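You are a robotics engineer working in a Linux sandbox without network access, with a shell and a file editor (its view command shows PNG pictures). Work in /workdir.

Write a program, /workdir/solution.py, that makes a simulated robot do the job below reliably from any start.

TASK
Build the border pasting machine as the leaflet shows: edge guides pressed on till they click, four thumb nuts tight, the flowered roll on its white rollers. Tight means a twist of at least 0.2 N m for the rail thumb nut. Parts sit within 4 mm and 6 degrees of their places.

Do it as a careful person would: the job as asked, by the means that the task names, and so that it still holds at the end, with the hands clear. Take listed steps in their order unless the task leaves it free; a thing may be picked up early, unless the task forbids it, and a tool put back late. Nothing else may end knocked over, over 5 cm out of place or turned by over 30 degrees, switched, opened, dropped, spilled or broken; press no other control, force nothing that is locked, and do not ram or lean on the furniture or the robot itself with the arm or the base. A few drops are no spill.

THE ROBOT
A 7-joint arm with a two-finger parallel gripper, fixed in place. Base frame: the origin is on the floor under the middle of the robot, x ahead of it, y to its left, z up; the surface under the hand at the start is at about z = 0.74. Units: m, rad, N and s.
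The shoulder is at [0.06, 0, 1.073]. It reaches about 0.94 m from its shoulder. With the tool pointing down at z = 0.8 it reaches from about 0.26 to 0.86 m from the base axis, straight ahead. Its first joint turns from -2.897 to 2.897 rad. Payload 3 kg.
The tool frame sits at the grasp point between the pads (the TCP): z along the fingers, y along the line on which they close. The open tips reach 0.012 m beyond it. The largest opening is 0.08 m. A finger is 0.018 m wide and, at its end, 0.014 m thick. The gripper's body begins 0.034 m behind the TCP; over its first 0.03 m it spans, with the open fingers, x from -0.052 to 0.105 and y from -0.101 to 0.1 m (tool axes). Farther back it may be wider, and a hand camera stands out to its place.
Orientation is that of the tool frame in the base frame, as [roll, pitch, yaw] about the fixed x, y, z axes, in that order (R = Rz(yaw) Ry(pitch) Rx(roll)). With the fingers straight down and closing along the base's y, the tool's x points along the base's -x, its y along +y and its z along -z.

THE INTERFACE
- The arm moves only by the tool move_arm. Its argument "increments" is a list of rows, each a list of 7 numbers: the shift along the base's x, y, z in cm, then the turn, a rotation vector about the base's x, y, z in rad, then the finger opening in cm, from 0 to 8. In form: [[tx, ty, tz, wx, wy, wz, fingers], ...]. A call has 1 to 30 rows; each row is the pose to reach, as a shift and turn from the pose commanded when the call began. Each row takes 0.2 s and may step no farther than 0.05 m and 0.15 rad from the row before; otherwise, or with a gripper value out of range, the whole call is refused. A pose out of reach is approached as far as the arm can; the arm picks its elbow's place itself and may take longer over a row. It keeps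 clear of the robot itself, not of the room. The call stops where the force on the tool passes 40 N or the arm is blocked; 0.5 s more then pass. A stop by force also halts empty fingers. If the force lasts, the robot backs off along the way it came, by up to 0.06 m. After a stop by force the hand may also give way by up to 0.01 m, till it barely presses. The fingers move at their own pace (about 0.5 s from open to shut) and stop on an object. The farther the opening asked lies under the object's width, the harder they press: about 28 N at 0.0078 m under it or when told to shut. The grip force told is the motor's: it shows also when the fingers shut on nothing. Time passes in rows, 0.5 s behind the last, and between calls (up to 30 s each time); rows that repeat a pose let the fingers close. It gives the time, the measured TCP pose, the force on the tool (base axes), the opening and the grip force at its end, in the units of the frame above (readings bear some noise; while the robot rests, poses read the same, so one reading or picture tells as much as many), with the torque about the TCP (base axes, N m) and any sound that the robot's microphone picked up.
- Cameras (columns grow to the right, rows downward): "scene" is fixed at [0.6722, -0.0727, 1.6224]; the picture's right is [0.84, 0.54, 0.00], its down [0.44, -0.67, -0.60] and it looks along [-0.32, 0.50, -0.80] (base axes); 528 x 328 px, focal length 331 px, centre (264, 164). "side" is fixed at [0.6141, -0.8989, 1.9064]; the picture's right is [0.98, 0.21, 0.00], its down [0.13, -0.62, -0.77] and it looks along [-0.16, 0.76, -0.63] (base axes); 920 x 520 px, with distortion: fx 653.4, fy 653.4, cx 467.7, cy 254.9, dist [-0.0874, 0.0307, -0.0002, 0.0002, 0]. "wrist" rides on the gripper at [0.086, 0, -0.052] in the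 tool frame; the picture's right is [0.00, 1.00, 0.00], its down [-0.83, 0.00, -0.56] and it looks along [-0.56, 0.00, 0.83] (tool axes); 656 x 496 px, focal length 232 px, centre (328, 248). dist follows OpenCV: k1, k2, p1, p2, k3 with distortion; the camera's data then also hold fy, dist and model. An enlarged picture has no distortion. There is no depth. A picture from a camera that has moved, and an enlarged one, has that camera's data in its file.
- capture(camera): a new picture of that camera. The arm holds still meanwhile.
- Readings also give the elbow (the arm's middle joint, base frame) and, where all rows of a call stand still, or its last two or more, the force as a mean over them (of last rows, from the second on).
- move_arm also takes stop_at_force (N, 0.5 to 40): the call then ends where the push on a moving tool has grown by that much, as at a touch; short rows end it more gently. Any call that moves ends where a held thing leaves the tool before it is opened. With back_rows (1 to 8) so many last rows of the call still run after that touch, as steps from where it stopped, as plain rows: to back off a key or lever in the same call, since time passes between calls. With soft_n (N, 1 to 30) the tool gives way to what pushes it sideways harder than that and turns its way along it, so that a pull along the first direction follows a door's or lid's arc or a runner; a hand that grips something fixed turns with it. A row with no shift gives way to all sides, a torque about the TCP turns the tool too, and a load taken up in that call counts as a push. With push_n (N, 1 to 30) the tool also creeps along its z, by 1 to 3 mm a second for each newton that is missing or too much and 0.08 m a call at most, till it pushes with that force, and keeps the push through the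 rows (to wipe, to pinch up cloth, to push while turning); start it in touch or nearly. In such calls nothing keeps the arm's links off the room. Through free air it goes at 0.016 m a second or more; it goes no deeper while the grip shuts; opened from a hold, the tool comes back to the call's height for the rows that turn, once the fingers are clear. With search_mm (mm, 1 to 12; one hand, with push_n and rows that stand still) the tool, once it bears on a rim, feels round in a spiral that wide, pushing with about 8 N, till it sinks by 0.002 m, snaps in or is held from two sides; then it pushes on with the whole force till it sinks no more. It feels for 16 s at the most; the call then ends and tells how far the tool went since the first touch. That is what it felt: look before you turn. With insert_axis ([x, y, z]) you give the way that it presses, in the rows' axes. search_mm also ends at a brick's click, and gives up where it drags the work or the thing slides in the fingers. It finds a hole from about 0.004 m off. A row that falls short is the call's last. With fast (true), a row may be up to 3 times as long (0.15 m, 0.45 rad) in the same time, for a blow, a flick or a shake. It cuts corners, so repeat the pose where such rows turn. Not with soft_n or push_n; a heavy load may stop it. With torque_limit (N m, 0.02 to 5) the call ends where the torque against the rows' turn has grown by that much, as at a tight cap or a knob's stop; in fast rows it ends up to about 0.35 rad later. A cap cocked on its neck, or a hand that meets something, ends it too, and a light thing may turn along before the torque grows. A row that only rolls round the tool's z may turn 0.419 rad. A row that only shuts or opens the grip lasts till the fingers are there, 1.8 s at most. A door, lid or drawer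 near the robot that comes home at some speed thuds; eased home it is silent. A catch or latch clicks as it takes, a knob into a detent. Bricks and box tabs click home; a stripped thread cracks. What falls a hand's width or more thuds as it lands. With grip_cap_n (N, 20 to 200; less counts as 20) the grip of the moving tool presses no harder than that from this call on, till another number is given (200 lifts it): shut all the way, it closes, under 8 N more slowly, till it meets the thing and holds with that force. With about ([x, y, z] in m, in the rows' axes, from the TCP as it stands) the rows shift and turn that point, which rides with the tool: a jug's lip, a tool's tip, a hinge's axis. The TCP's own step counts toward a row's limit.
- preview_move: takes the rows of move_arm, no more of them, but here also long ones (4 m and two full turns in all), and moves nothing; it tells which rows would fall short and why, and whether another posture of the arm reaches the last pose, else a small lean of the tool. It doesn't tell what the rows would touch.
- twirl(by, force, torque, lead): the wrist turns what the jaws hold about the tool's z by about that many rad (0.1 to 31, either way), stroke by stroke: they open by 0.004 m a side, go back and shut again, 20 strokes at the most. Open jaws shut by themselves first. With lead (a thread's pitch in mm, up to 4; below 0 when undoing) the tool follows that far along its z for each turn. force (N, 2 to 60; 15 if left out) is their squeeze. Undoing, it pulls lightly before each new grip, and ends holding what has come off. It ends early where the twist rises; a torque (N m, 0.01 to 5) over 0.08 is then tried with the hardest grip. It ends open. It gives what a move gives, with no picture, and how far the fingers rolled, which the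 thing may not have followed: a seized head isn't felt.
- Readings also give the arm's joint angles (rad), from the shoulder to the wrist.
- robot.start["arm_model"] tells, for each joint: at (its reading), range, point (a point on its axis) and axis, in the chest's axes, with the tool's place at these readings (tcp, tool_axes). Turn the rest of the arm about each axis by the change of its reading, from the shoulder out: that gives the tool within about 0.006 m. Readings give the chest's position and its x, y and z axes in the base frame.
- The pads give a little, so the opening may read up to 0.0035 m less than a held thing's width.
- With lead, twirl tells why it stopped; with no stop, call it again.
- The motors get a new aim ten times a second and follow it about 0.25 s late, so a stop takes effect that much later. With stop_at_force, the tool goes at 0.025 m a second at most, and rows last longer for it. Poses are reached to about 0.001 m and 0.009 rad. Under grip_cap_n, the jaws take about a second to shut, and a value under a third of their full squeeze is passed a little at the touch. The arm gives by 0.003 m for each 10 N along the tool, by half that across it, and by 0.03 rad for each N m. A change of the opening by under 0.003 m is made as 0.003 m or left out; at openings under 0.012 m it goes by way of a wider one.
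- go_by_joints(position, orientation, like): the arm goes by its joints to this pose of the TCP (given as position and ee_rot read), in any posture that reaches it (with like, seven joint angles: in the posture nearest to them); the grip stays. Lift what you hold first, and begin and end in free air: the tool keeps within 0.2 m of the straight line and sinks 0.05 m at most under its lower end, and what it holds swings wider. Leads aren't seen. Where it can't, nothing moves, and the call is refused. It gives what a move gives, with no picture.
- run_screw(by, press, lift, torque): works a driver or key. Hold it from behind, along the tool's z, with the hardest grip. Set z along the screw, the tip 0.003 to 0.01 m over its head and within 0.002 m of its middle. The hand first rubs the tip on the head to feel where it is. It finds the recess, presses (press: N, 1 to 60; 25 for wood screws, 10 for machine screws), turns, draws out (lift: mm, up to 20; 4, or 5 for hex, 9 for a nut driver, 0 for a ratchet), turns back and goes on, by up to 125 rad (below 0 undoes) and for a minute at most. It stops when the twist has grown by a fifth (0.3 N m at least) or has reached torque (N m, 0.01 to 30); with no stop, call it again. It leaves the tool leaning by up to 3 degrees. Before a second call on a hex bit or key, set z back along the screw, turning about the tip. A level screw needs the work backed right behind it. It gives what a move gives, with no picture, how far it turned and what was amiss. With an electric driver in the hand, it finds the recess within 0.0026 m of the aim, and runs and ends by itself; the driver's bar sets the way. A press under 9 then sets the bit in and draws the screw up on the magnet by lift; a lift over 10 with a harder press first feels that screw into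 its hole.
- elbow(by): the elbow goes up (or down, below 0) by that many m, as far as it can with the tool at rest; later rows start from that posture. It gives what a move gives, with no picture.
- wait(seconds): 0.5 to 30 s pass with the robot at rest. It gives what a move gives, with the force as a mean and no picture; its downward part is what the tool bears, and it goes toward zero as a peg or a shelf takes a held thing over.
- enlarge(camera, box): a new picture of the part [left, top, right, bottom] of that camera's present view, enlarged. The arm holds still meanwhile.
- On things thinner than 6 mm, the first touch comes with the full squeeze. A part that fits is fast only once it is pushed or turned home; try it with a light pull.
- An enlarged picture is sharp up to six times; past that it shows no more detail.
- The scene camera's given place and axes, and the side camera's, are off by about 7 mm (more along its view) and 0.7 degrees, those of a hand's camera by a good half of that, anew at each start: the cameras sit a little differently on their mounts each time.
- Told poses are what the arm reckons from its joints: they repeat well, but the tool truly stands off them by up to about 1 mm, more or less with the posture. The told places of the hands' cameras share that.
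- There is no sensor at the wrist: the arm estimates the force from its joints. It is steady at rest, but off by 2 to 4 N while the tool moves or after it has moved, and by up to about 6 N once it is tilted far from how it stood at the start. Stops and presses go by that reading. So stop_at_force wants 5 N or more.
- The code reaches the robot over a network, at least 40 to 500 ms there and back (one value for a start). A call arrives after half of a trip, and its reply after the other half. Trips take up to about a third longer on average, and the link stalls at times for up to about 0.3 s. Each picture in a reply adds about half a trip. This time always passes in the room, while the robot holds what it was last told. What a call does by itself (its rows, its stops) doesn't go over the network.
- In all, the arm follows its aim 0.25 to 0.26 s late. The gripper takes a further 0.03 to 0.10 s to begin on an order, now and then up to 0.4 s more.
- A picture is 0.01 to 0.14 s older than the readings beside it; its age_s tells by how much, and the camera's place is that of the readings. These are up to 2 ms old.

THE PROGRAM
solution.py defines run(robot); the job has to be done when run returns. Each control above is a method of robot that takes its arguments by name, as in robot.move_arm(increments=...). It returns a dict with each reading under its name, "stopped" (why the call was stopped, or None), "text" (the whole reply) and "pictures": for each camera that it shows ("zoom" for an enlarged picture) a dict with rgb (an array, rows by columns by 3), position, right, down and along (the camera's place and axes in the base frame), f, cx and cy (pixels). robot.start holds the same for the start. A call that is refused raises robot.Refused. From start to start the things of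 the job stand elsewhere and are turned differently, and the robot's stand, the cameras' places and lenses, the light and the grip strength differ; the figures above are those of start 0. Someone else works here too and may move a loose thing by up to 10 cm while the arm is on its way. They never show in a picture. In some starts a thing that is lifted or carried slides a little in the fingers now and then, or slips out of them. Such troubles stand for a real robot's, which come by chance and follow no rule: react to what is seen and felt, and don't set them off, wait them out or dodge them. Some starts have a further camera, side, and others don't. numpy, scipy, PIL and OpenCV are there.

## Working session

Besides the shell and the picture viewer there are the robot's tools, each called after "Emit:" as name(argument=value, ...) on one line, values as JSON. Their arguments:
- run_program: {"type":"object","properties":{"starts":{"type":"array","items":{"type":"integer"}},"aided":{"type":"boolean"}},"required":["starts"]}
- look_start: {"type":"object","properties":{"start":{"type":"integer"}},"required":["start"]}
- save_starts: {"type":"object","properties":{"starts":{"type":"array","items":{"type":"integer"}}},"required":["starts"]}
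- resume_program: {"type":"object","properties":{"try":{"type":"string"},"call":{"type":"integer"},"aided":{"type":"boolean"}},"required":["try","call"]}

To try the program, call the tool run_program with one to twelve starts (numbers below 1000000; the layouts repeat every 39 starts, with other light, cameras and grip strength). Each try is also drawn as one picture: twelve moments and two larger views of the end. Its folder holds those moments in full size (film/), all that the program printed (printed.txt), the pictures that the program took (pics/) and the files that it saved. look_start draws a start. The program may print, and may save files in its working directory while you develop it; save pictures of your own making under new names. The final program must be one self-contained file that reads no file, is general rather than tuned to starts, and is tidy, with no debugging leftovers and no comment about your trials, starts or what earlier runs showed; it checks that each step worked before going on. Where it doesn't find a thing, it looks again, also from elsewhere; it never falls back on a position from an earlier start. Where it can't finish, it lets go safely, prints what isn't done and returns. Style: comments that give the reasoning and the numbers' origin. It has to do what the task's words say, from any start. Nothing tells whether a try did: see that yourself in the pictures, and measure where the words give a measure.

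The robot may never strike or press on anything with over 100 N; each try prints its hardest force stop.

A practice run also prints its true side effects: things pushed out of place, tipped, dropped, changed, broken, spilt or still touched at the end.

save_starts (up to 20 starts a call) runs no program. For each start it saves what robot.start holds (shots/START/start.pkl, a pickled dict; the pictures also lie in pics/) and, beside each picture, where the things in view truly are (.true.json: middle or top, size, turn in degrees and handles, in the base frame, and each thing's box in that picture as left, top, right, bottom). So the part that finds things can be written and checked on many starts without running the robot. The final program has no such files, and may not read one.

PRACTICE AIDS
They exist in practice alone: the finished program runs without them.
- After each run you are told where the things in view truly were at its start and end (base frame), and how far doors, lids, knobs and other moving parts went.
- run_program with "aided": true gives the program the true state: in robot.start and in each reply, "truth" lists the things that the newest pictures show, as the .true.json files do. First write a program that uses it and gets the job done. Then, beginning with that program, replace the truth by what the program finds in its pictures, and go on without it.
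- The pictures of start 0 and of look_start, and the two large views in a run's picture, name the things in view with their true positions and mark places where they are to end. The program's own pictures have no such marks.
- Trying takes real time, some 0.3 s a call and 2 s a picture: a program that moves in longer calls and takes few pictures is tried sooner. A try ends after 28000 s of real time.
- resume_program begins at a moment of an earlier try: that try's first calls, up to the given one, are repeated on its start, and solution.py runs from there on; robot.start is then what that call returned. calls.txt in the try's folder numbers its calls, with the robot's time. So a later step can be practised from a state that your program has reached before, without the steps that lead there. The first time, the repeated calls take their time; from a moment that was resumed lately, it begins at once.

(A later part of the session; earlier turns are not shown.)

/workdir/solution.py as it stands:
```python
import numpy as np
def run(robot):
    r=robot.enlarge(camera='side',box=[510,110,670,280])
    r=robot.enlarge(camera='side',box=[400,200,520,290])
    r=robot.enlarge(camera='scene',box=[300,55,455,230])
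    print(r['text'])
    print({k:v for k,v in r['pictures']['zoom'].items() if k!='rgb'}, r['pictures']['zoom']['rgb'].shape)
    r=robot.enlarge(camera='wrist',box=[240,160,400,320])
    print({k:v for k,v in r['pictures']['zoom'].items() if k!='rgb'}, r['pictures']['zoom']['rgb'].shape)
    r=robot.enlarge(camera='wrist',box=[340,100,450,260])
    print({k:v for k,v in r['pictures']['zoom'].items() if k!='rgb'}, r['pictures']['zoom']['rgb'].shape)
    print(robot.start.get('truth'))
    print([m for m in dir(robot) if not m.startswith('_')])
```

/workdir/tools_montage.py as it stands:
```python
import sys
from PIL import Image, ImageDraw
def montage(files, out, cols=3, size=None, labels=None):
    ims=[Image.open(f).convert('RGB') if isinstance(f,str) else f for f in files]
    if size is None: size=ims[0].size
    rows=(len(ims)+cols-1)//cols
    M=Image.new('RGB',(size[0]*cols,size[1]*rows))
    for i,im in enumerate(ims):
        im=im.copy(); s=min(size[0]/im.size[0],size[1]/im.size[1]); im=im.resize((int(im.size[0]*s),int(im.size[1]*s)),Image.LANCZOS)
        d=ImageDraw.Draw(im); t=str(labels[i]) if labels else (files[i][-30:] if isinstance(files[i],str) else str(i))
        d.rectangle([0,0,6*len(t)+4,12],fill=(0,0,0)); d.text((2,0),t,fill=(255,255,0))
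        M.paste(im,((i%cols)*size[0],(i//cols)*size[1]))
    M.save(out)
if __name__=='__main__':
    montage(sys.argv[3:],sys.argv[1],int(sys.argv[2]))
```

Emit:
run_program(starts=[0], aided=true)

```text
start 0: the program ran to its end; ended at 1 s after 5 calls; force stops 0; side effects: none; picture: runs/003_start0/film.png
truly, at the start (base frame, m): pasting machine frame middle [0.293, 0.471, 0.789], turned -155.0 degrees; ribbed paste roller middle [0.001, 0.736, 0.776], turned -48.0 degrees; press roller middle [0.039, 0.692, 0.764], turned -48.0 degrees; idler roller middle [0.071, 0.657, 0.762], turned -48.0 degrees; idler roller middle [0.102, 0.622, 0.762], turned -48.0 degrees; wiper bar middle [0.134, 0.586, 0.764], turned -48.0 degrees; flowered border roll middle [0.134, 0.804, 0.773], turned -48.0 degrees; paste trough middle [0.628, 0.282, 0.76], turned 103.0 degrees; keeper rail middle [0.462, 0.23, 0.76], turned -42.0 degrees; keeper rail middle [0.491, 0.262, 0.76], turned -42.0 degrees; edge guide middle [0.25, 0.658, 0.755], turned 175.0 degrees; edge guide middle [0.143, 0.546, 0.751], turned 0.0 degrees; rail thumb nut middle [0.551, 0.42, 0.755], turned 40.0 degrees; rail thumb nut middle [0.407, 0.213, 0.755], turned -42.0 degrees; rail thumb nut middle [0.449, 0.156, 0.755], turned 101.0 degrees; rail thumb nut middle [0.509, 0.107, 0.755], turned 117.0 degrees
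truly, at the end (base frame, m): pasting machine frame middle [0.293, 0.471, 0.789], turned -155.0 degrees; ribbed paste roller middle [0.001, 0.736, 0.776], turned -48.0 degrees; press roller middle [0.039, 0.692, 0.764], turned -48.0 degrees; idler roller middle [0.071, 0.657, 0.762], turned -48.0 degrees; idler roller middle [0.102, 0.622, 0.762], turned -48.0 degrees; wiper bar middle [0.134, 0.586, 0.764], turned -48.0 degrees; flowered border roll middle [0.134, 0.804, 0.773], turned -48.0 degrees; paste trough middle [0.628, 0.282, 0.76], turned 103.0 degrees; keeper rail middle [0.462, 0.23, 0.76], turned -42.0 degrees; keeper rail middle [0.491, 0.262, 0.76], turned -42.0 degrees; edge guide middle [0.25, 0.658, 0.755], turned 175.0 degrees; edge guide middle [0.143, 0.546, 0.751], turned 0.0 degrees; rail thumb nut middle [0.551, 0.42, 0.755], turned 40.0 degrees; rail thumb nut middle [0.407, 0.213, 0.755], turned -42.0 degrees; rail thumb nut middle [0.449, 0.156, 0.755], turned 101.0 degrees; rail thumb nut middle [0.509, 0.107, 0.755], turned 117.0 degrees
68e-01, 8.000e-04, 5.626e-01]), 'along': array([ 0.5626,  0.0011, -0.8268]), 'f': 719.7, 'cx': 120.3, 'cy': 458.8, 'age_s': 0.105} (496, 656, 3)
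[{'name': 'pasting machine frame', 'centre': [0.293, 0.471, 0.789], 'size': [0.256, 0.16, 0.099], 'yaw': -155.0, 'tilt': 0, 'foot_top_z': [0.74, 0.839]}, {'name': 'ribbed paste roller', 'centre': [0.001, 0.736, 0.776], 'size': [0.043, 0.043, 0.152], 'yaw': -48.0, 'tilt': 90, 'foot_top_z': [0.754, 0.797]}, {'name': 'press roller', 'centre': [0.039, 0.692, 0.764], 'size': [0.02, 0.02, 0.152], 'yaw': -48.0, 'tilt': 90, 'foot_top_z': [0.754, 0.774]}, {'name': 'idler roller', 'centre': [0.071, 0.657, 0.762], 'size': [0.016, 0.016, 0.152], 'yaw': -48.0, 'tilt': 90, 'foot_top_z': [0.754, 0.77]}, {'name': 'idler roller', 'centre': [0.102, 0.622, 0.762], 'size': [0.016, 0.016, 0.152], 'yaw': -48.0, 'tilt': 90, 'foot_top_z': [0.754, 0.77]}, {'name': 'wiper bar', 'centre': [0.134, 0.586, 0.764], 'size': [0.01, 0.159, 0.026], 'yaw': -48.0, 'tilt': 0, 'foot_top_z': [0.751, 0.777]}, {'name': 'flowered border roll', 'centre': [0.134, 0.804, 0.773], 'size': [0.05, 0.05, 0.09], 'yaw': -48.0, 'tilt': 90, 'foot_top_z': [0.748, 0.798]}, {'name': 'paste trough', 'centre': [0.628, 0.282, 0.76], 'size': [0.102, 0.126, 0.025], 'yaw': 103.0, 'tilt': 0, 'foot_top_z': [0.748, 0.773]}, {'name': 'keeper rail', 'centre': [0.462, 0.23, 0.76], 'size': [0.256, 0.016, 0.008], 'yaw': -42.0, 'tilt': 0, 'foot_top_z': [0.756, 0.764]}, {'name': 'keeper rail', 'centre': [0.491, 0.262, 0.76], 'size': [0.256, 0.016, 0.008], 'yaw': -42.0, 'tilt': 0, 'foot_top_z': [0.756, 0.764]}, {'name': 'edge guide', 'centre': [0.25, 0.658, 0.755], 'size': [0.015, 0.015, 0.028], 'yaw': 175.0, 'tilt': 91, 'foot_top_z': [0.748, 0.763]}, {'name': 'edge guide', 'centre': [0.143, 0.546, 0.751], 'size': [0.015, 0.015, 0.028], 'yaw': 0.0, 'tilt': 109, 'foot_top_z': [0.739, 0.763]}, {'name': 'rail thumb nut', 'centre': [0.551, 0.42, 0.755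], 'size': [0.026, 0.026, 0.014], 'yaw': 40.0, 'tilt': 0, 'foot_top_z': [0.748, 0.762]}, {'name': 'rail thumb nut', 'centre': [0.407, 0.213, 0.755], 'size': [0.026, 0.026, 0.014], 'yaw': -42.0, 'tilt': 0, 'foot_top_z': [0.748, 0.762]}, {'name': 'rail thumb nut', 'centre': [0.449, 0.156, 0.755], 'size': [0.026, 0.026, 0.014], 'yaw': 101.0, 'tilt': 0, 'foot_top_z': [0.748, 0.762]}, {'name': 'rail thumb nut', 'centre': [0.509, 0.107, 0.755], 'size': [0.026, 0.026, 0.014], 'yaw': 117.0, 'tilt': 0, 'foot_top_z': [0.748, 0.762]}]
['Refused', 'start']
```

```bash
cd /workdir; ls -R runs/003_start0; cat runs/003_start0/printed.txt | cut -c1-600; cat runs/003_start0/calls.txt
```

```text
runs/003_start0:
calls.txt
film
film.png
pics
printed.txt
solution.py

runs/003_start0/film:
00_0s.png
01_0s.png
02_0s.png
03_0s.png
04_0s.png
05_0s.png
06_1s.png
07_1s.png
08_1s.png
09_1s.png
10_1s.png
11_1s.png

runs/003_start0/pics:
000_scene.json
000_scene.png
000_side.json
000_side.png
000_wrist.json
000_wrist.png
001_zoom.json
001_zoom.png
002_zoom.json
002_zoom.png
003_zoom.json
003_zoom.png
004_zoom.json
004_zoom.png
005_zoom.json
005_zoom.png
1.87 times; it has an f, cx and cy of its own
{'position': array([ 0.6722, -0.0727,  1.6224]), 'right': array([0.8395, 0.5434, 0.    ]), 'down': array([ 0.4364, -0.6742, -0.5957]), 'along': array([-0.3237,  0.5001, -0.8032]), 'f': 620.4, 'cx': 51.3, 'cy': 204.3, 'age_s': 0.117} (328, 528, 3)
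{'position': array([0.0376, 0.4862, 1.1263]), 'right': array([-1.3e-03,  1.0e+00,  5.0e-04]), 'down': array([8.268e-01, 7.000e-04, 5.626e-01]), 'along': array([ 0.5626,  0.0011, -0.8268]), 'f': 719.7, 'cx': 352.8, 'cy': 272.8, 'age_s': 0.088} (496, 656, 3)
{'position': array([0.0375, 0.4862, 1.1263]), 'right': array([-1.4e-03,  1.0e+00,  5.0e-04]), 'down': array([8.268e-01, 8.000e-04, 5.626e-01]), 'along': array([ 0.5626,  0.0011, -0.8268]), 'f': 719.7, 'cx': 120.3, 'cy': 458.8, 'age_s': 0.105} (496, 656, 3)
[{'name': 'pasting machine frame', 'centre': [0.293, 0.471, 0.789], 'size': [0.256, 0.16, 0.099], 'yaw': -155.0, 'tilt': 0, 'foot_top_z': [0.74, 0.839]}, {'name': 'ribbed paste roller', 'centre': [0.001, 0.736, 0.776], 'size': [0.043, 0.043, 0.152], 'yaw': -48.0, 'tilt': 90, 'foot_top_z': [0.754, 0.797]}, {'name': 'press roller', 'centre': [0.039, 0.692, 0.764], 'size': [0.02, 0.02, 0.152], 'yaw': -48.0, 'tilt': 90, 'foot_top_z': [0.754, 0.774]}, {'name': 'idler roller', 'centre': [0.071, 0.657, 0.762], 'size': [0.016, 0.016, 0.152], 'yaw': -48.0, 'tilt': 90, 'foot_top_z': [0.754, 0.77]}, {'na
['Refused', 'start']
1 0.1 s enlarge
2 0.2 s enlarge
3 0.4 s enlarge
4 0.5 s enlarge
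5 0.7 s enlarge
```

View /workdir/runs/003_start0/pics/001_zoom.png

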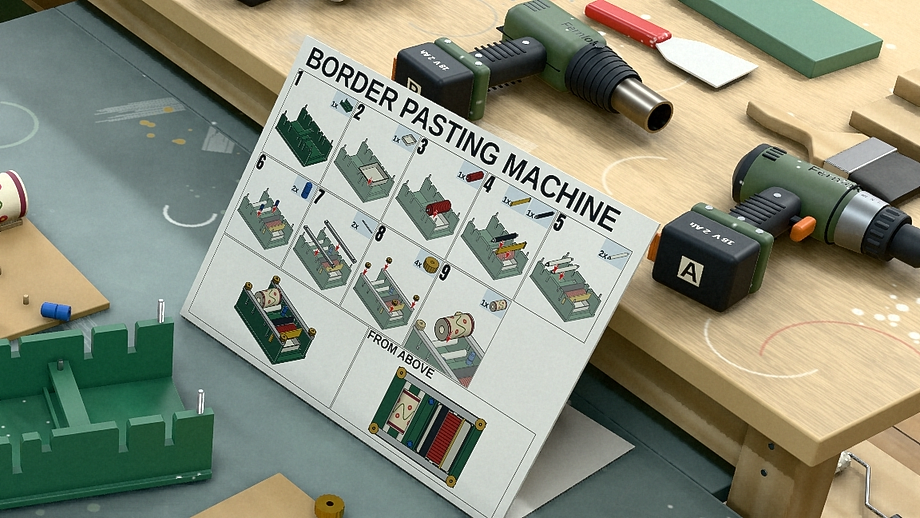

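View /workdir/runs/003_start0/pics/002_zoom.png

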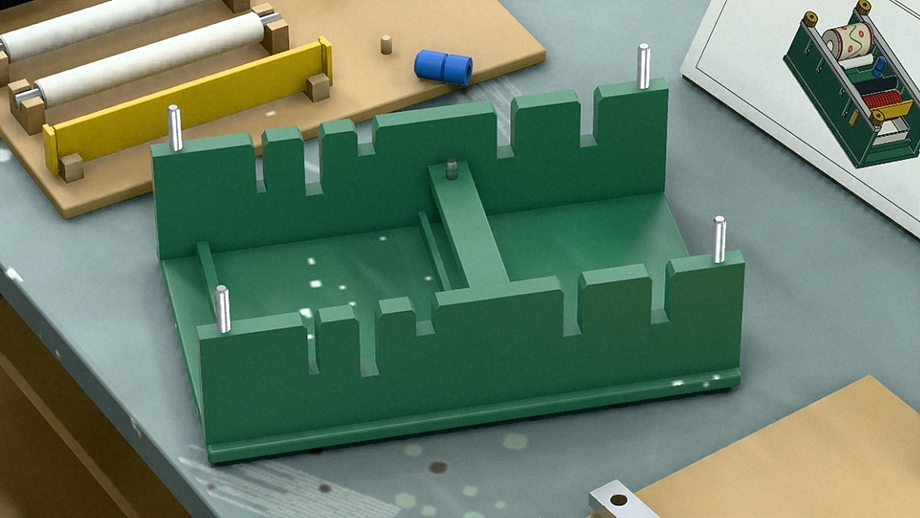

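View /workdir/runs/003_start0/film.png

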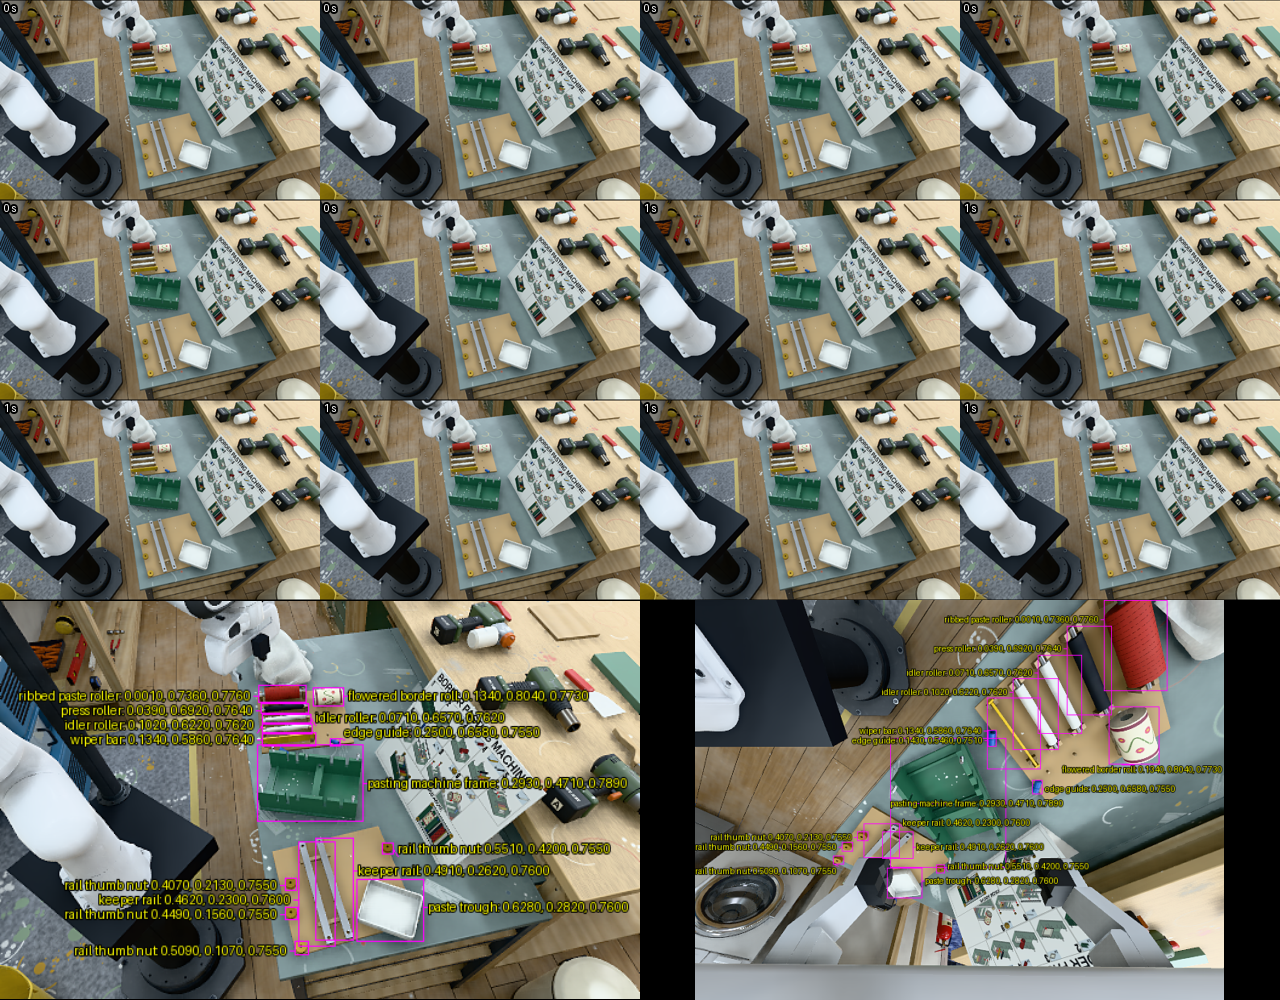

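```bash
cd /workdir && cat > dev.py <<'EOF'
import json, numpy as np, cv2
from PIL import Image
def load(p):
    p=p.replace('.png','')
    c=json.load(open(p+'.json'))
    for k in ('position','right','down','along'): c[k]=np.array(c[k],float)
    c['rgb']=np.array(Image.open(p+'.png').convert('RGB'))
    return c
def ray(c,u,v):
    d=c['along']+c['right']*(u-c['cx'])/c['f']+c['down']*(v-c['cy'])/c.get('fy',c['f'])
    return d/np.linalg.norm(d)
def onz(c,u,v,z):
    d=ray(c,u,v); return c['position']+d*(z-c['position'][2])/d[2]
def tri(obs):
    A=np.zeros((3,3)); b=np.zeros(3)
    for c,u,v in obs:
        d=ray(c,u,v); M=np.eye(3)-np.outer(d,d); A+=M; b+=M@c['position']
    return np.linalg.solve(A,b)
EOF
python3 -c "
from dev import *
a=load('runs/003_start0/pics/001_zoom'); b=load('runs/003_start0/pics/003_zoom')
print(onz(a,180,315,.74), onz(a,512,523,.74), onz(a,634,447,.74))
"

```

```text
[0.36541395 0.71219803 0.74      ] [0.70982597 0.46108796 0.74      ] [0.81626193 0.59276626 0.74      ]
```

View /workdir/runs/003_start0/pics/003_zoom.png

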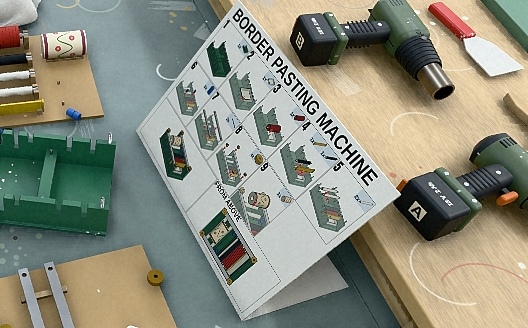

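```bash
cd /workdir && python3 -c "
from dev import *
a=load('runs/003_start0/pics/001_zoom'); b=load('runs/003_start0/pics/003_zoom')
print(tri([(a,180,315),(b,136,131)]), tri([(a,660,226),(b,404,190)]), tri([(a,303,37),(b,237,-2)]),onz(b,243,320,.74))
"
cat > base.py <<'EOF'
import numpy as np, cv2, pickle
from scipy.spatial.transform import Rotation as Rot

def unit(v):
    v=np.asarray(v,float); return v/np.linalg.norm(v)
def down(yaw):
    """tool pointing down, its x axis (the camera's side) along the heading yaw"""
    x=np.array([np.cos(yaw),np.sin(yaw),0.]); z=np.array([0,0,-1.])
    return np.column_stack([x,np.cross(z,x),z])
class Arm:
    def __init__(s,robot):
        s.robot=robot; s.take(robot.start); s.p=s.pos.copy(); s.R=s.rot.copy(); s.g=s.width
    def take(s,r):
        s.r=r; s.pos=np.array(r['position']); s.rot=Rot.from_euler('xyz',r['ee_rot']).as_matrix()
        s.width=r['gripper_width']; s.force=np.array(r['contact_force']); s.q=np.array(r['joint angles']); return r
    def rows(s,poses,**kw):
        inc=[list((p-s.p)*100)+list(Rot.from_matrix(R@s.R.T).as_rotvec())+[g*100] for p,R,g in poses]
        r=s.take(s.robot.move_arm(increments=[[float(x) for x in row] for row in inc],**kw))
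        s.p,s.R,s.g=poses[-1]
        if r['stopped']:
            print('stopped',r['stopped']); s.p,s.R=s.pos.copy(),s.rot.copy()
        return r
    def go(s,p=None,R=None,g=None,step=.04,turn=.12,**kw):
        p=s.p if p is None else np.array(p,float); R=s.R if R is None else R; g=s.g if g is None else g
        w=Rot.from_matrix(R@s.R.T).as_rotvec()
        n=max(1,int(np.ceil(max(np.linalg.norm(p-s.p)/step,np.linalg.norm(w)/turn))))
        P=[(s.p+(p-s.p)*k/n,Rot.from_rotvec(w*k/n).as_matrix()@s.R,g) for k in range(1,n+1)]
        for i in range(0,n,25):
            r=s.rows(P[i:i+25],**kw)
            if r['stopped']: break
        return r
CAMP=np.array([.086,0,-.052]); CAMA=unit([-.56,0,.83])
EOF
cat > body.py <<'EOF'
def run(robot):
    a=Arm(robot)
    BL=np.array([.365,.712,.74]); BR=np.array([.71,.461,.74])
    ex=unit(BR-BL); back=np.cross([0,0,1],ex)
    lean=np.radians(35); up=np.cos(lean)*np.array([0,0,1])+np.sin(lean)*back
    n=np.cross(ex,up); C=(BL+BR)/2+up*.15
    yaw=np.arctan2(-back[1],-back[0])
    r=a.go([.3,.45,1.12],down(yaw))
    print(r['text'], r['pictures'].keys())
    tcp=C-back*.12; tcp[2]=1.05
    r=a.go(tcp)
    print(r['text'])
    c=robot.capture(camera='wrist')['pictures']['wrist']
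    def px(P):
        d=P-c['position']; return np.array([c['cx']+c['f']*d@c['right']/(d@c['along']),c['cy']+c['f']*d@c['down']/(d@c['along'])])
    for v in (.23,.14,.05):
        for u in (-.15,-.05,.05,.15):
            m=px((BL+BR)/2+up*v+ex*u); print(m)
            robot.enlarge(camera='wrist',box=[int(m[0]-55),int(m[1]-41),int(m[0]+55),int(m[1]+41)])
EOF
cat base.py body.py > solution.py
```

```text
[0.3636012  0.70745719 0.74563494] [0.79418303 0.60585682 0.97321767] [0.45641562 0.81684066 1.01216864] [0.68868998 0.4506578  0.74      ]
```

Emit:
run_program(starts=[0])

```text
start 0: the program ran to its end; ended at 6 s after 15 calls; force stops 0; side effects: none; picture: runs/004_start0/film.png
truly, at the start (base frame, m): pasting machine frame middle [0.293, 0.471, 0.789], turned -155.0 degrees; ribbed paste roller middle [0.001, 0.736, 0.776], turned -48.0 degrees; press roller middle [0.039, 0.692, 0.764], turned -48.0 degrees; idler roller middle [0.071, 0.657, 0.762], turned -48.0 degrees; idler roller middle [0.102, 0.622, 0.762], turned -48.0 degrees; wiper bar middle [0.134, 0.586, 0.764], turned -48.0 degrees; flowered border roll middle [0.134, 0.804, 0.773], turned -48.0 degrees; paste trough middle [0.628, 0.282, 0.76], turned 103.0 degrees; keeper rail middle [0.462, 0.23, 0.76], turned -42.0 degrees; keeper rail middle [0.491, 0.262, 0.76], turned -42.0 degrees; edge guide middle [0.25, 0.658, 0.755], turned 175.0 degrees; edge guide middle [0.143, 0.546, 0.751], turned 0.0 degrees; rail thumb nut middle [0.551, 0.42, 0.755], turned 40.0 degrees; rail thumb nut middle [0.407, 0.213, 0.755], turned -42.0 degrees; rail thumb nut middle [0.449, 0.156, 0.755], turned 101.0 degrees; rail thumb nut middle [0.509, 0.107, 0.755], turned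 117.0 degrees
truly, at the end (base frame, m): pasting machine frame middle [0.293, 0.471, 0.789], turned -155.0 degrees; ribbed paste roller middle [0.001, 0.736, 0.776], turned -48.0 degrees; press roller middle [0.039, 0.692, 0.764], turned -48.0 degrees; idler roller middle [0.071, 0.657, 0.762], turned -48.0 degrees; idler roller middle [0.102, 0.622, 0.762], turned -48.0 degrees; wiper bar middle [0.134, 0.586, 0.764], turned -48.0 degrees; flowered border roll middle [0.134, 0.804, 0.773], turned -48.0 degrees; paste trough middle [0.628, 0.282, 0.76], turned 103.0 degrees; keeper rail middle [0.462, 0.23, 0.76], turned -42.0 degrees; keeper rail middle [0.491, 0.262, 0.76], turned -42.0 degrees; edge guide middle [0.25, 0.658, 0.755], turned 175.0 degrees; rail thumb nut middle [0.551, 0.42, 0.755], turned 40.0 degrees; rail thumb nut middle [0.407, 0.213, 0.755], turned -42.0 degrees; rail thumb nut middle [0.449, 0.156, 0.755], turned 101.0 degrees; rail thumb nut middle [0.509, 0.107, 0.755], turned 117.0 degrees; pasting machine leaflet middle [0.593, 0.638, 0.873], turned -39.0 degrees
time: 2.2
position: [0.3, 0.4499, 1.1205]
ee_rot: [3.138, 0.0, -2.194]
contact_force: [-0.1, -0.8, 2.3]
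moment: [-0.04, 0.03, -0.05]
gripper_width: 0.0799
finger_force: 0.1
joint angles: [1.213, -0.148, -0.127, 2.108, -0.017, 1.18, 0.147]
elbow: [0.0819, 0.0289, 1.398]
joints allow a turn about the tool's z of: [1.92, -3.84]
chest position: [0.0002, 0.0002, 1.0731]
chest axes: [[1.0, 0.0, -0.0001], [0.0, 1.0, -0.0001], [0.0001, 0.0001, 1.0]] dict_keys([])
time: 4.2
position: [0.5167, 0.5593, 1.0504]
ee_rot: [3.138, -0.002, -2.199]
contact_force: [0.4, -0.4, 2.9]
moment: [-0.13, 0.08, 0.0]
gripper_width: 0.0799
finger_force: 0.0
joint angles: [1.044, 0.595, -0.223, 1.283, 0.133, 1.281, -0.124]
elbow: [0.198, 0.2009, 1.2901]
joints allow a turn about the tool's z of: [2.269, -3.665]
chest position: [-0.0001, -0.0, 1.0731]
chest axes: [[1.0, 0.0, 0.0002], [0.0, 1.0, 0.0001], [-0.0002, -0.0001, 1.0]]
[450.65170212 338.10953598]
[369.33513013 338.28001669]
[287.90480566 338.45073588]
[206.36048986 338.62169406]
[438.17202571 267.4916452 ]
[365.04410433 267.60055852]
[291.82420325 267.70960883]
[218.51214883 267.81879639]
[427.97651248 209.79899231]
[361.53891616 209.86499306]
[295.02541135 209.93106922]
[228.4358679  209.99722091]
```

```bash
cd /workdir && ls runs/004_start0/pics/*.png; python3 - <<'EOF'
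from tools_montage import *
import glob
from PIL import Image
fs=sorted(glob.glob('runs/004_start0/pics/*zoom.png'))
ims=[Image.open(f).rotate(180) for f in fs]
montage(ims[:4]+ims[4:8],'v/l1.png',4,size=(492,372))
montage(ims[0:2]+ims[2:4],'v/l1.png',2)
montage(ims[4:8],'v/l2.png',2)
montage(ims[8:12],'v/l3.png',2)
EOF
```

```text
runs/004_start0/pics/000_scene.png
runs/004_start0/pics/000_side.png
runs/004_start0/pics/000_wrist.png
runs/004_start0/pics/003_wrist.png
runs/004_start0/pics/004_zoom.png
runs/004_start0/pics/005_zoom.png
runs/004_start0/pics/006_zoom.png
runs/004_start0/pics/007_zoom.png
runs/004_start0/pics/008_zoom.png
runs/004_start0/pics/009_zoom.png
runs/004_start0/pics/011_zoom.png
runs/004_start0/pics/012_zoom.png
runs/004_start0/pics/013_zoom.png
runs/004_start0/pics/014_zoom.png
runs/004_start0/pics/015_zoom.png
runs/004_start0/pics/016_zoom.png
```

View /workdir/v/l1.png

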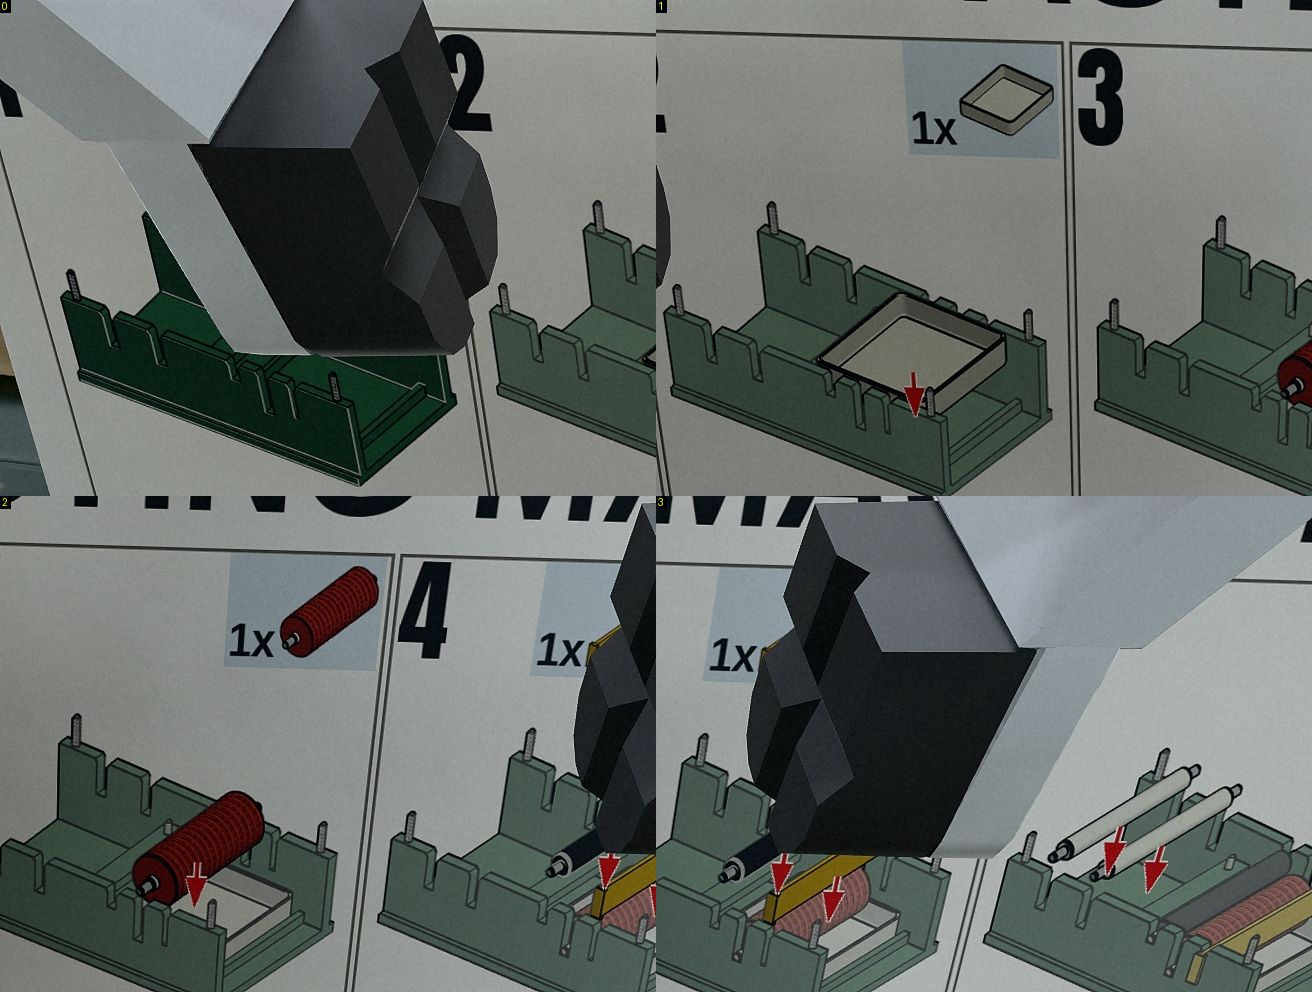

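View /workdir/v/l2.png

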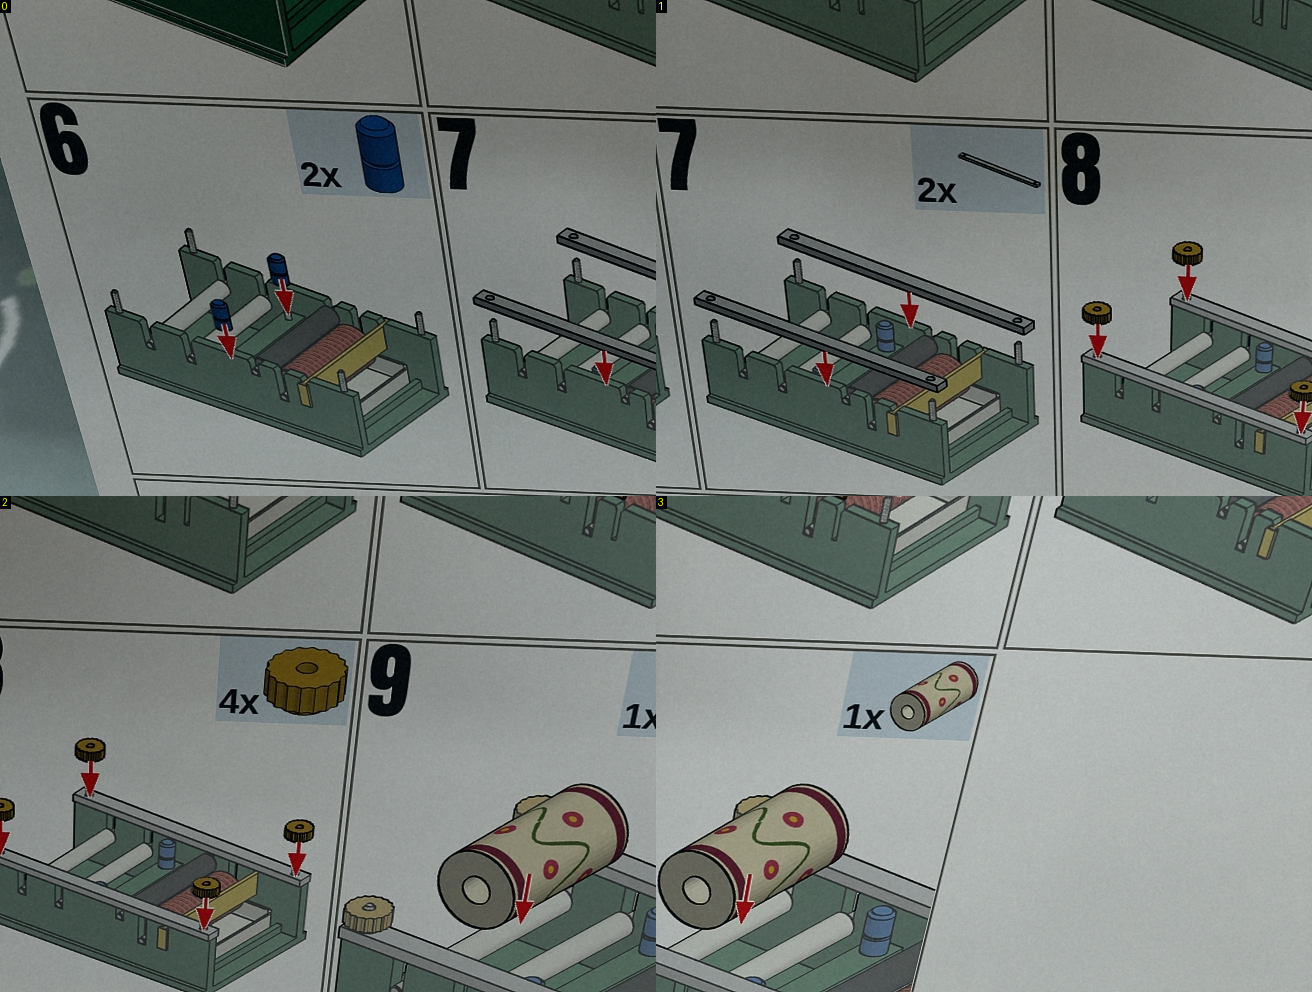

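View /workdir/v/l3.png

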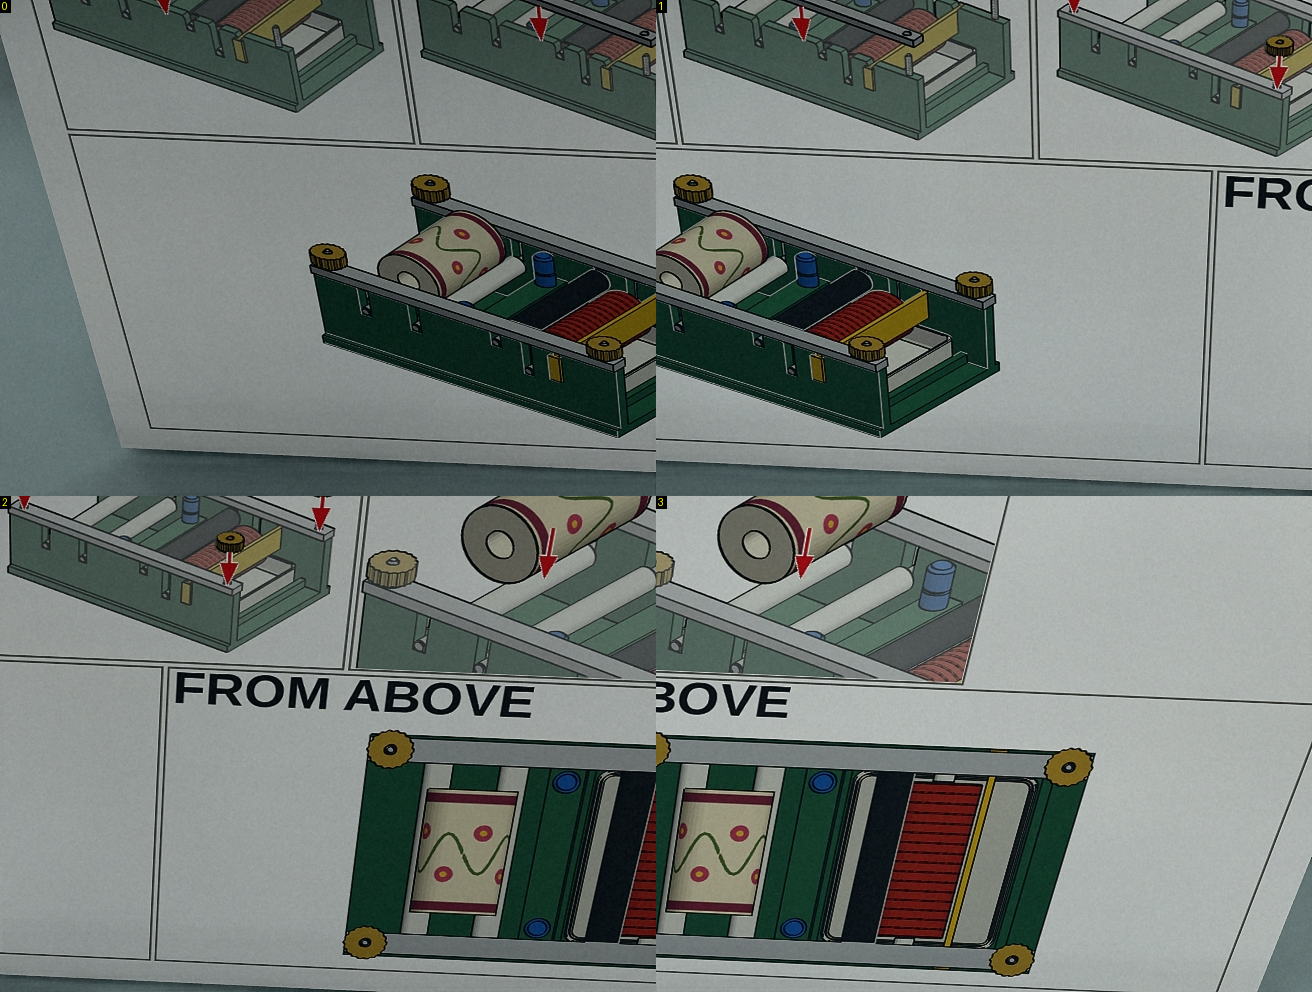

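```bash
cd /workdir && cat >> base.py <<'EOF'
def tilt(R,a):
    """turn about the tool's own y"""
    return R@Rot.from_rotvec([0,a,0]).as_matrix()
def lookpose(target,dist,yaw,off):
    """camera looks at target from the side 'yaw', 'off' rad from the vertical"""
    R=tilt(down(yaw),np.radians(34.1)-off)
    return np.array(target)-R@(CAMA*dist+CAMP),R
def px(c,P):
    d=np.asarray(P)-c['position']; return np.stack([c['cx']+c['f']*(d@c['right'])/(d@c['along']),c['cy']+c['f']*(d@c['down'])/(d@c['along'])],-1)
def zoom(robot,c,P,w,cam='wrist'):
    m=px(c,P); h=w*c['rgb'].shape[0]/c['rgb'].shape[1]
    H,W=c['rgb'].shape[:2]
    x=min(max(m[0]-w/2,0),W-w); y=min(max(m[1]-h/2,0),H-h)
    return robot.enlarge(camera=cam,box=[int(x),int(y),int(x+w),int(y+h)])['pictures']['zoom']
EOF
cat > body.py <<'EOF'
def run(robot):
    a=Arm(robot)
    def view(T,dist,yaw,off,ws):
        p,R=lookpose(T,dist,np.radians(yaw),np.radians(off))
        a.go([a.p[0],a.p[1],max(a.p[2],p[2],.92)])
        a.go([p[0],p[1],a.p[2]],R); r=a.go(p); robot.wait(seconds=.5)
        print(T,yaw,off,p.round(3),a.pos,a.q)
        c=robot.capture(camera='wrist')['pictures']['wrist']
        for w in ws: zoom(robot,c,T,w)
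        return c
    F=[.293,.471,.80]
    view(F,.24,-155,0,[330])
    view(F,.24,-65,34,[330])
    s=robot.start['pictures']['side']
    zoom(robot,s,a.pos+[0,0,.04],160,'side')
    view(F,.24,-155,34,[330])
    zoom(robot,s,a.pos+[0,0,.04],160,'side')
    view(F,.24,-245,34,[330])
    zoom(robot,s,a.pos+[0,0,.04],160,'side')
    view([.1,.67,.76],.26,-138,0,[380])
    view([.1,.67,.76],.26,-48,34,[380])
    view([.25,.658,.755],.13,-95,34,[110])
    view([.25,.658,.755],.13,-170,45,[110])
    view([.25,.658,.755],.13,-20,45,[110])
    view([.476,.246,.76],.22,-132,0,[380])
    view([.449,.156,.755],.13,-132,34,[110])
    view([.628,.282,.76],.18,-167,0,[260])
    view([.628,.282,.76],.18,-167,34,[260])
EOF
cat base.py body.py > solution.py
```

```text
(no output)
```

Emit:
run_program(starts=[0], aided=true)

```text
start 0: the program ran to its end; ended at 84 s after 81 calls; force stops 0; side effects: none; picture: runs/005_start0/film.png
truly, at the start (base frame, m): pasting machine frame middle [0.293, 0.471, 0.789], turned -155.0 degrees; ribbed paste roller middle [0.001, 0.736, 0.776], turned -48.0 degrees; press roller middle [0.039, 0.692, 0.764], turned -48.0 degrees; idler roller middle [0.071, 0.657, 0.762], turned -48.0 degrees; idler roller middle [0.102, 0.622, 0.762], turned -48.0 degrees; wiper bar middle [0.134, 0.586, 0.764], turned -48.0 degrees; flowered border roll middle [0.134, 0.804, 0.773], turned -48.0 degrees; paste trough middle [0.628, 0.282, 0.76], turned 103.0 degrees; keeper rail middle [0.462, 0.23, 0.76], turned -42.0 degrees; keeper rail middle [0.491, 0.262, 0.76], turned -42.0 degrees; edge guide middle [0.25, 0.658, 0.755], turned 175.0 degrees; edge guide middle [0.143, 0.546, 0.751], turned 0.0 degrees; rail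 thumb nut middle [0.551, 0.42, 0.755], turned 40.0 degrees; rail thumb nut middle [0.407, 0.213, 0.755], turned -42.0 degrees; rail thumb nut middle [0.449, 0.156, 0.755], turned 101.0 degrees; rail thumb nut middle [0.509, 0.107, 0.755], turned 117.0 degrees
truly, at the end (base frame, m): pasting machine frame middle [0.293, 0.471, 0.789], turned -155.0 degrees; ribbed paste roller middle [0.001, 0.736, 0.776], turned -48.0 degrees; press roller middle [0.039, 0.692, 0.764], turned -48.0 degrees; idler roller middle [0.071, 0.657, 0.762], turned -48.0 degrees; idler roller middle [0.102, 0.622, 0.762], turned -48.0 degrees; wiper bar middle [0.134, 0.586, 0.764], turned -48.0 degrees; flowered border roll middle [0.134, 0.804, 0.773], turned -48.0 degrees; paste trough middle [0.628, 0.282, 0.76], turned 103.0 degrees; keeper rail middle [0.462, 0.23, 0.76], turned -42.0 degrees; keeper rail middle [0.491, 0.262, 0.76], turned -42.0 degrees; edge guide middle [0.25, 0.658, 0.755], turned 175.0 degrees; rail thumb nut middle [0.551, 0.42, 0.755], turned 40.0 degrees; rail thumb nut middle [0.407, 0.213, 0.755], turned -42.0 degrees; rail thumb nut middle [0.449, 0.156, 0.755], turned 101.0 degrees; rail thumb nut middle [0.509, 0.107, 0.755], turned 117.0 degrees; parts board middle [0.505, 0.279, 0.748], turned -42.0 degrees
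[0.293, 0.471, 0.8] -155 0 [0.331 0.489 0.949] [0.3313 0.4889 0.9486] [ 1.07   0.48  -0.126  1.698  0.335  1.51   0.393]
[0.293, 0.471, 0.8] -65 34 [0.313 0.428 0.947] [0.3136 0.4273 0.9474] [ 1.025e+00  3.000e-02  1.200e-02  2.384e+00 -2.000e-03  7.280e-01
 -9.700e-01]
[0.293, 0.471, 0.8] -155 34 [0.25  0.451 0.947] [0.2494 0.4507 0.9474] [1.075e+00 1.000e-02 9.800e-02 2.410e+00 2.000e-03 7.230e-01 7.370e-01]
[0.293, 0.471, 0.8] -245 34 [0.273 0.514 0.947] [0.2726 0.5142 0.9472] [ 2.098  0.311 -0.942  2.164  0.351  0.819  2.066]
[0.1, 0.67, 0.76] -138 0 [0.132 0.698 0.929] [0.1312 0.6986 0.9292] [ 1.445  1.147 -0.244  0.618  0.553  1.895  0.593]
[0.1, 0.67, 0.76] -48 34 [0.14  0.626 0.924] [0.1396 0.6262 0.9237] [ 1.628  0.429 -0.199  1.883  0.108  0.846 -0.927]
[0.25, 0.658, 0.755] -95 34 [0.251 0.671 0.811] [0.2512 0.6711 0.8116] [ 1.564  0.827 -0.323  1.567  0.325  0.801 -0.37 ]
[0.25, 0.658, 0.755] -170 45 [0.252 0.658 0.812] [0.2523 0.6583 0.8129] [ 1.845  0.855 -0.597  1.698  0.419  0.667  0.934]
[0.25, 0.658, 0.755] -20 45 [0.248 0.659 0.812] [0.2481 0.6587 0.8129] [ 1.279  0.756 -0.019  1.646  0.298  0.754 -1.747]
[0.476, 0.246, 0.76] -132 0 [0.504 0.278 0.889] [0.5045 0.2769 0.889 ] [ 1.124  0.586 -0.586  1.815  0.14   1.405 -0.379]
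[0.449, 0.156, 0.755] -132 34 [0.458 0.166 0.811] [0.458  0.1653 0.8113] [ 1.089  0.295 -0.6    2.59   0.518  0.349 -0.82 ]
[0.628, 0.282, 0.76] -167 0 [0.669 0.292 0.849] [0.6694 0.2917 0.8495] [ 0.599  1.274 -0.532  0.632  0.56   1.911  0.058]
[0.628, 0.282, 0.76] -167 34 [0.614 0.279 0.857] [0.6142 0.2785 0.8564] [ 1.147  0.663 -0.728  1.916  0.609  0.801 -0.145]
```

```bash
cd /workdir; ls runs/005_start0/pics/*.png | xargs -n1 basename | tr '\n' ' '; python3 - <<'EOF'
from tools_montage import *
import glob
from PIL import Image
fs=sorted(glob.glob('runs/005_start0/pics/*zoom.png'))
w=[f for f in fs if Image.open(f).size[0]==656]; s=[f for f in fs if f not in w]
montage(w[:4],'v/l1.png',2)
montage(w[4:9]+[w[10]],'v/l2.png',3)
montage([w[9]]+w[11:],'v/l3.png',2)
montage(s,'v/l4.png',2)
EOF
```

```text
000_scene.png 000_side.png 000_wrist.png 006_wrist.png 007_zoom.png 013_wrist.png 014_zoom.png 015_zoom.png 021_wrist.png 022_zoom.png 023_zoom.png 029_wrist.png 030_zoom.png 031_zoom.png 037_wrist.png 038_zoom.png 044_wrist.png 045_zoom.png 051_wrist.png 052_zoom.png 058_wrist.png 059_zoom.png 065_wrist.png 066_zoom.png 072_wrist.png 073_zoom.png 079_wrist.png 080_zoom.png 086_wrist.png 087_zoom.png 093_wrist.png 094_zoom.png 
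```

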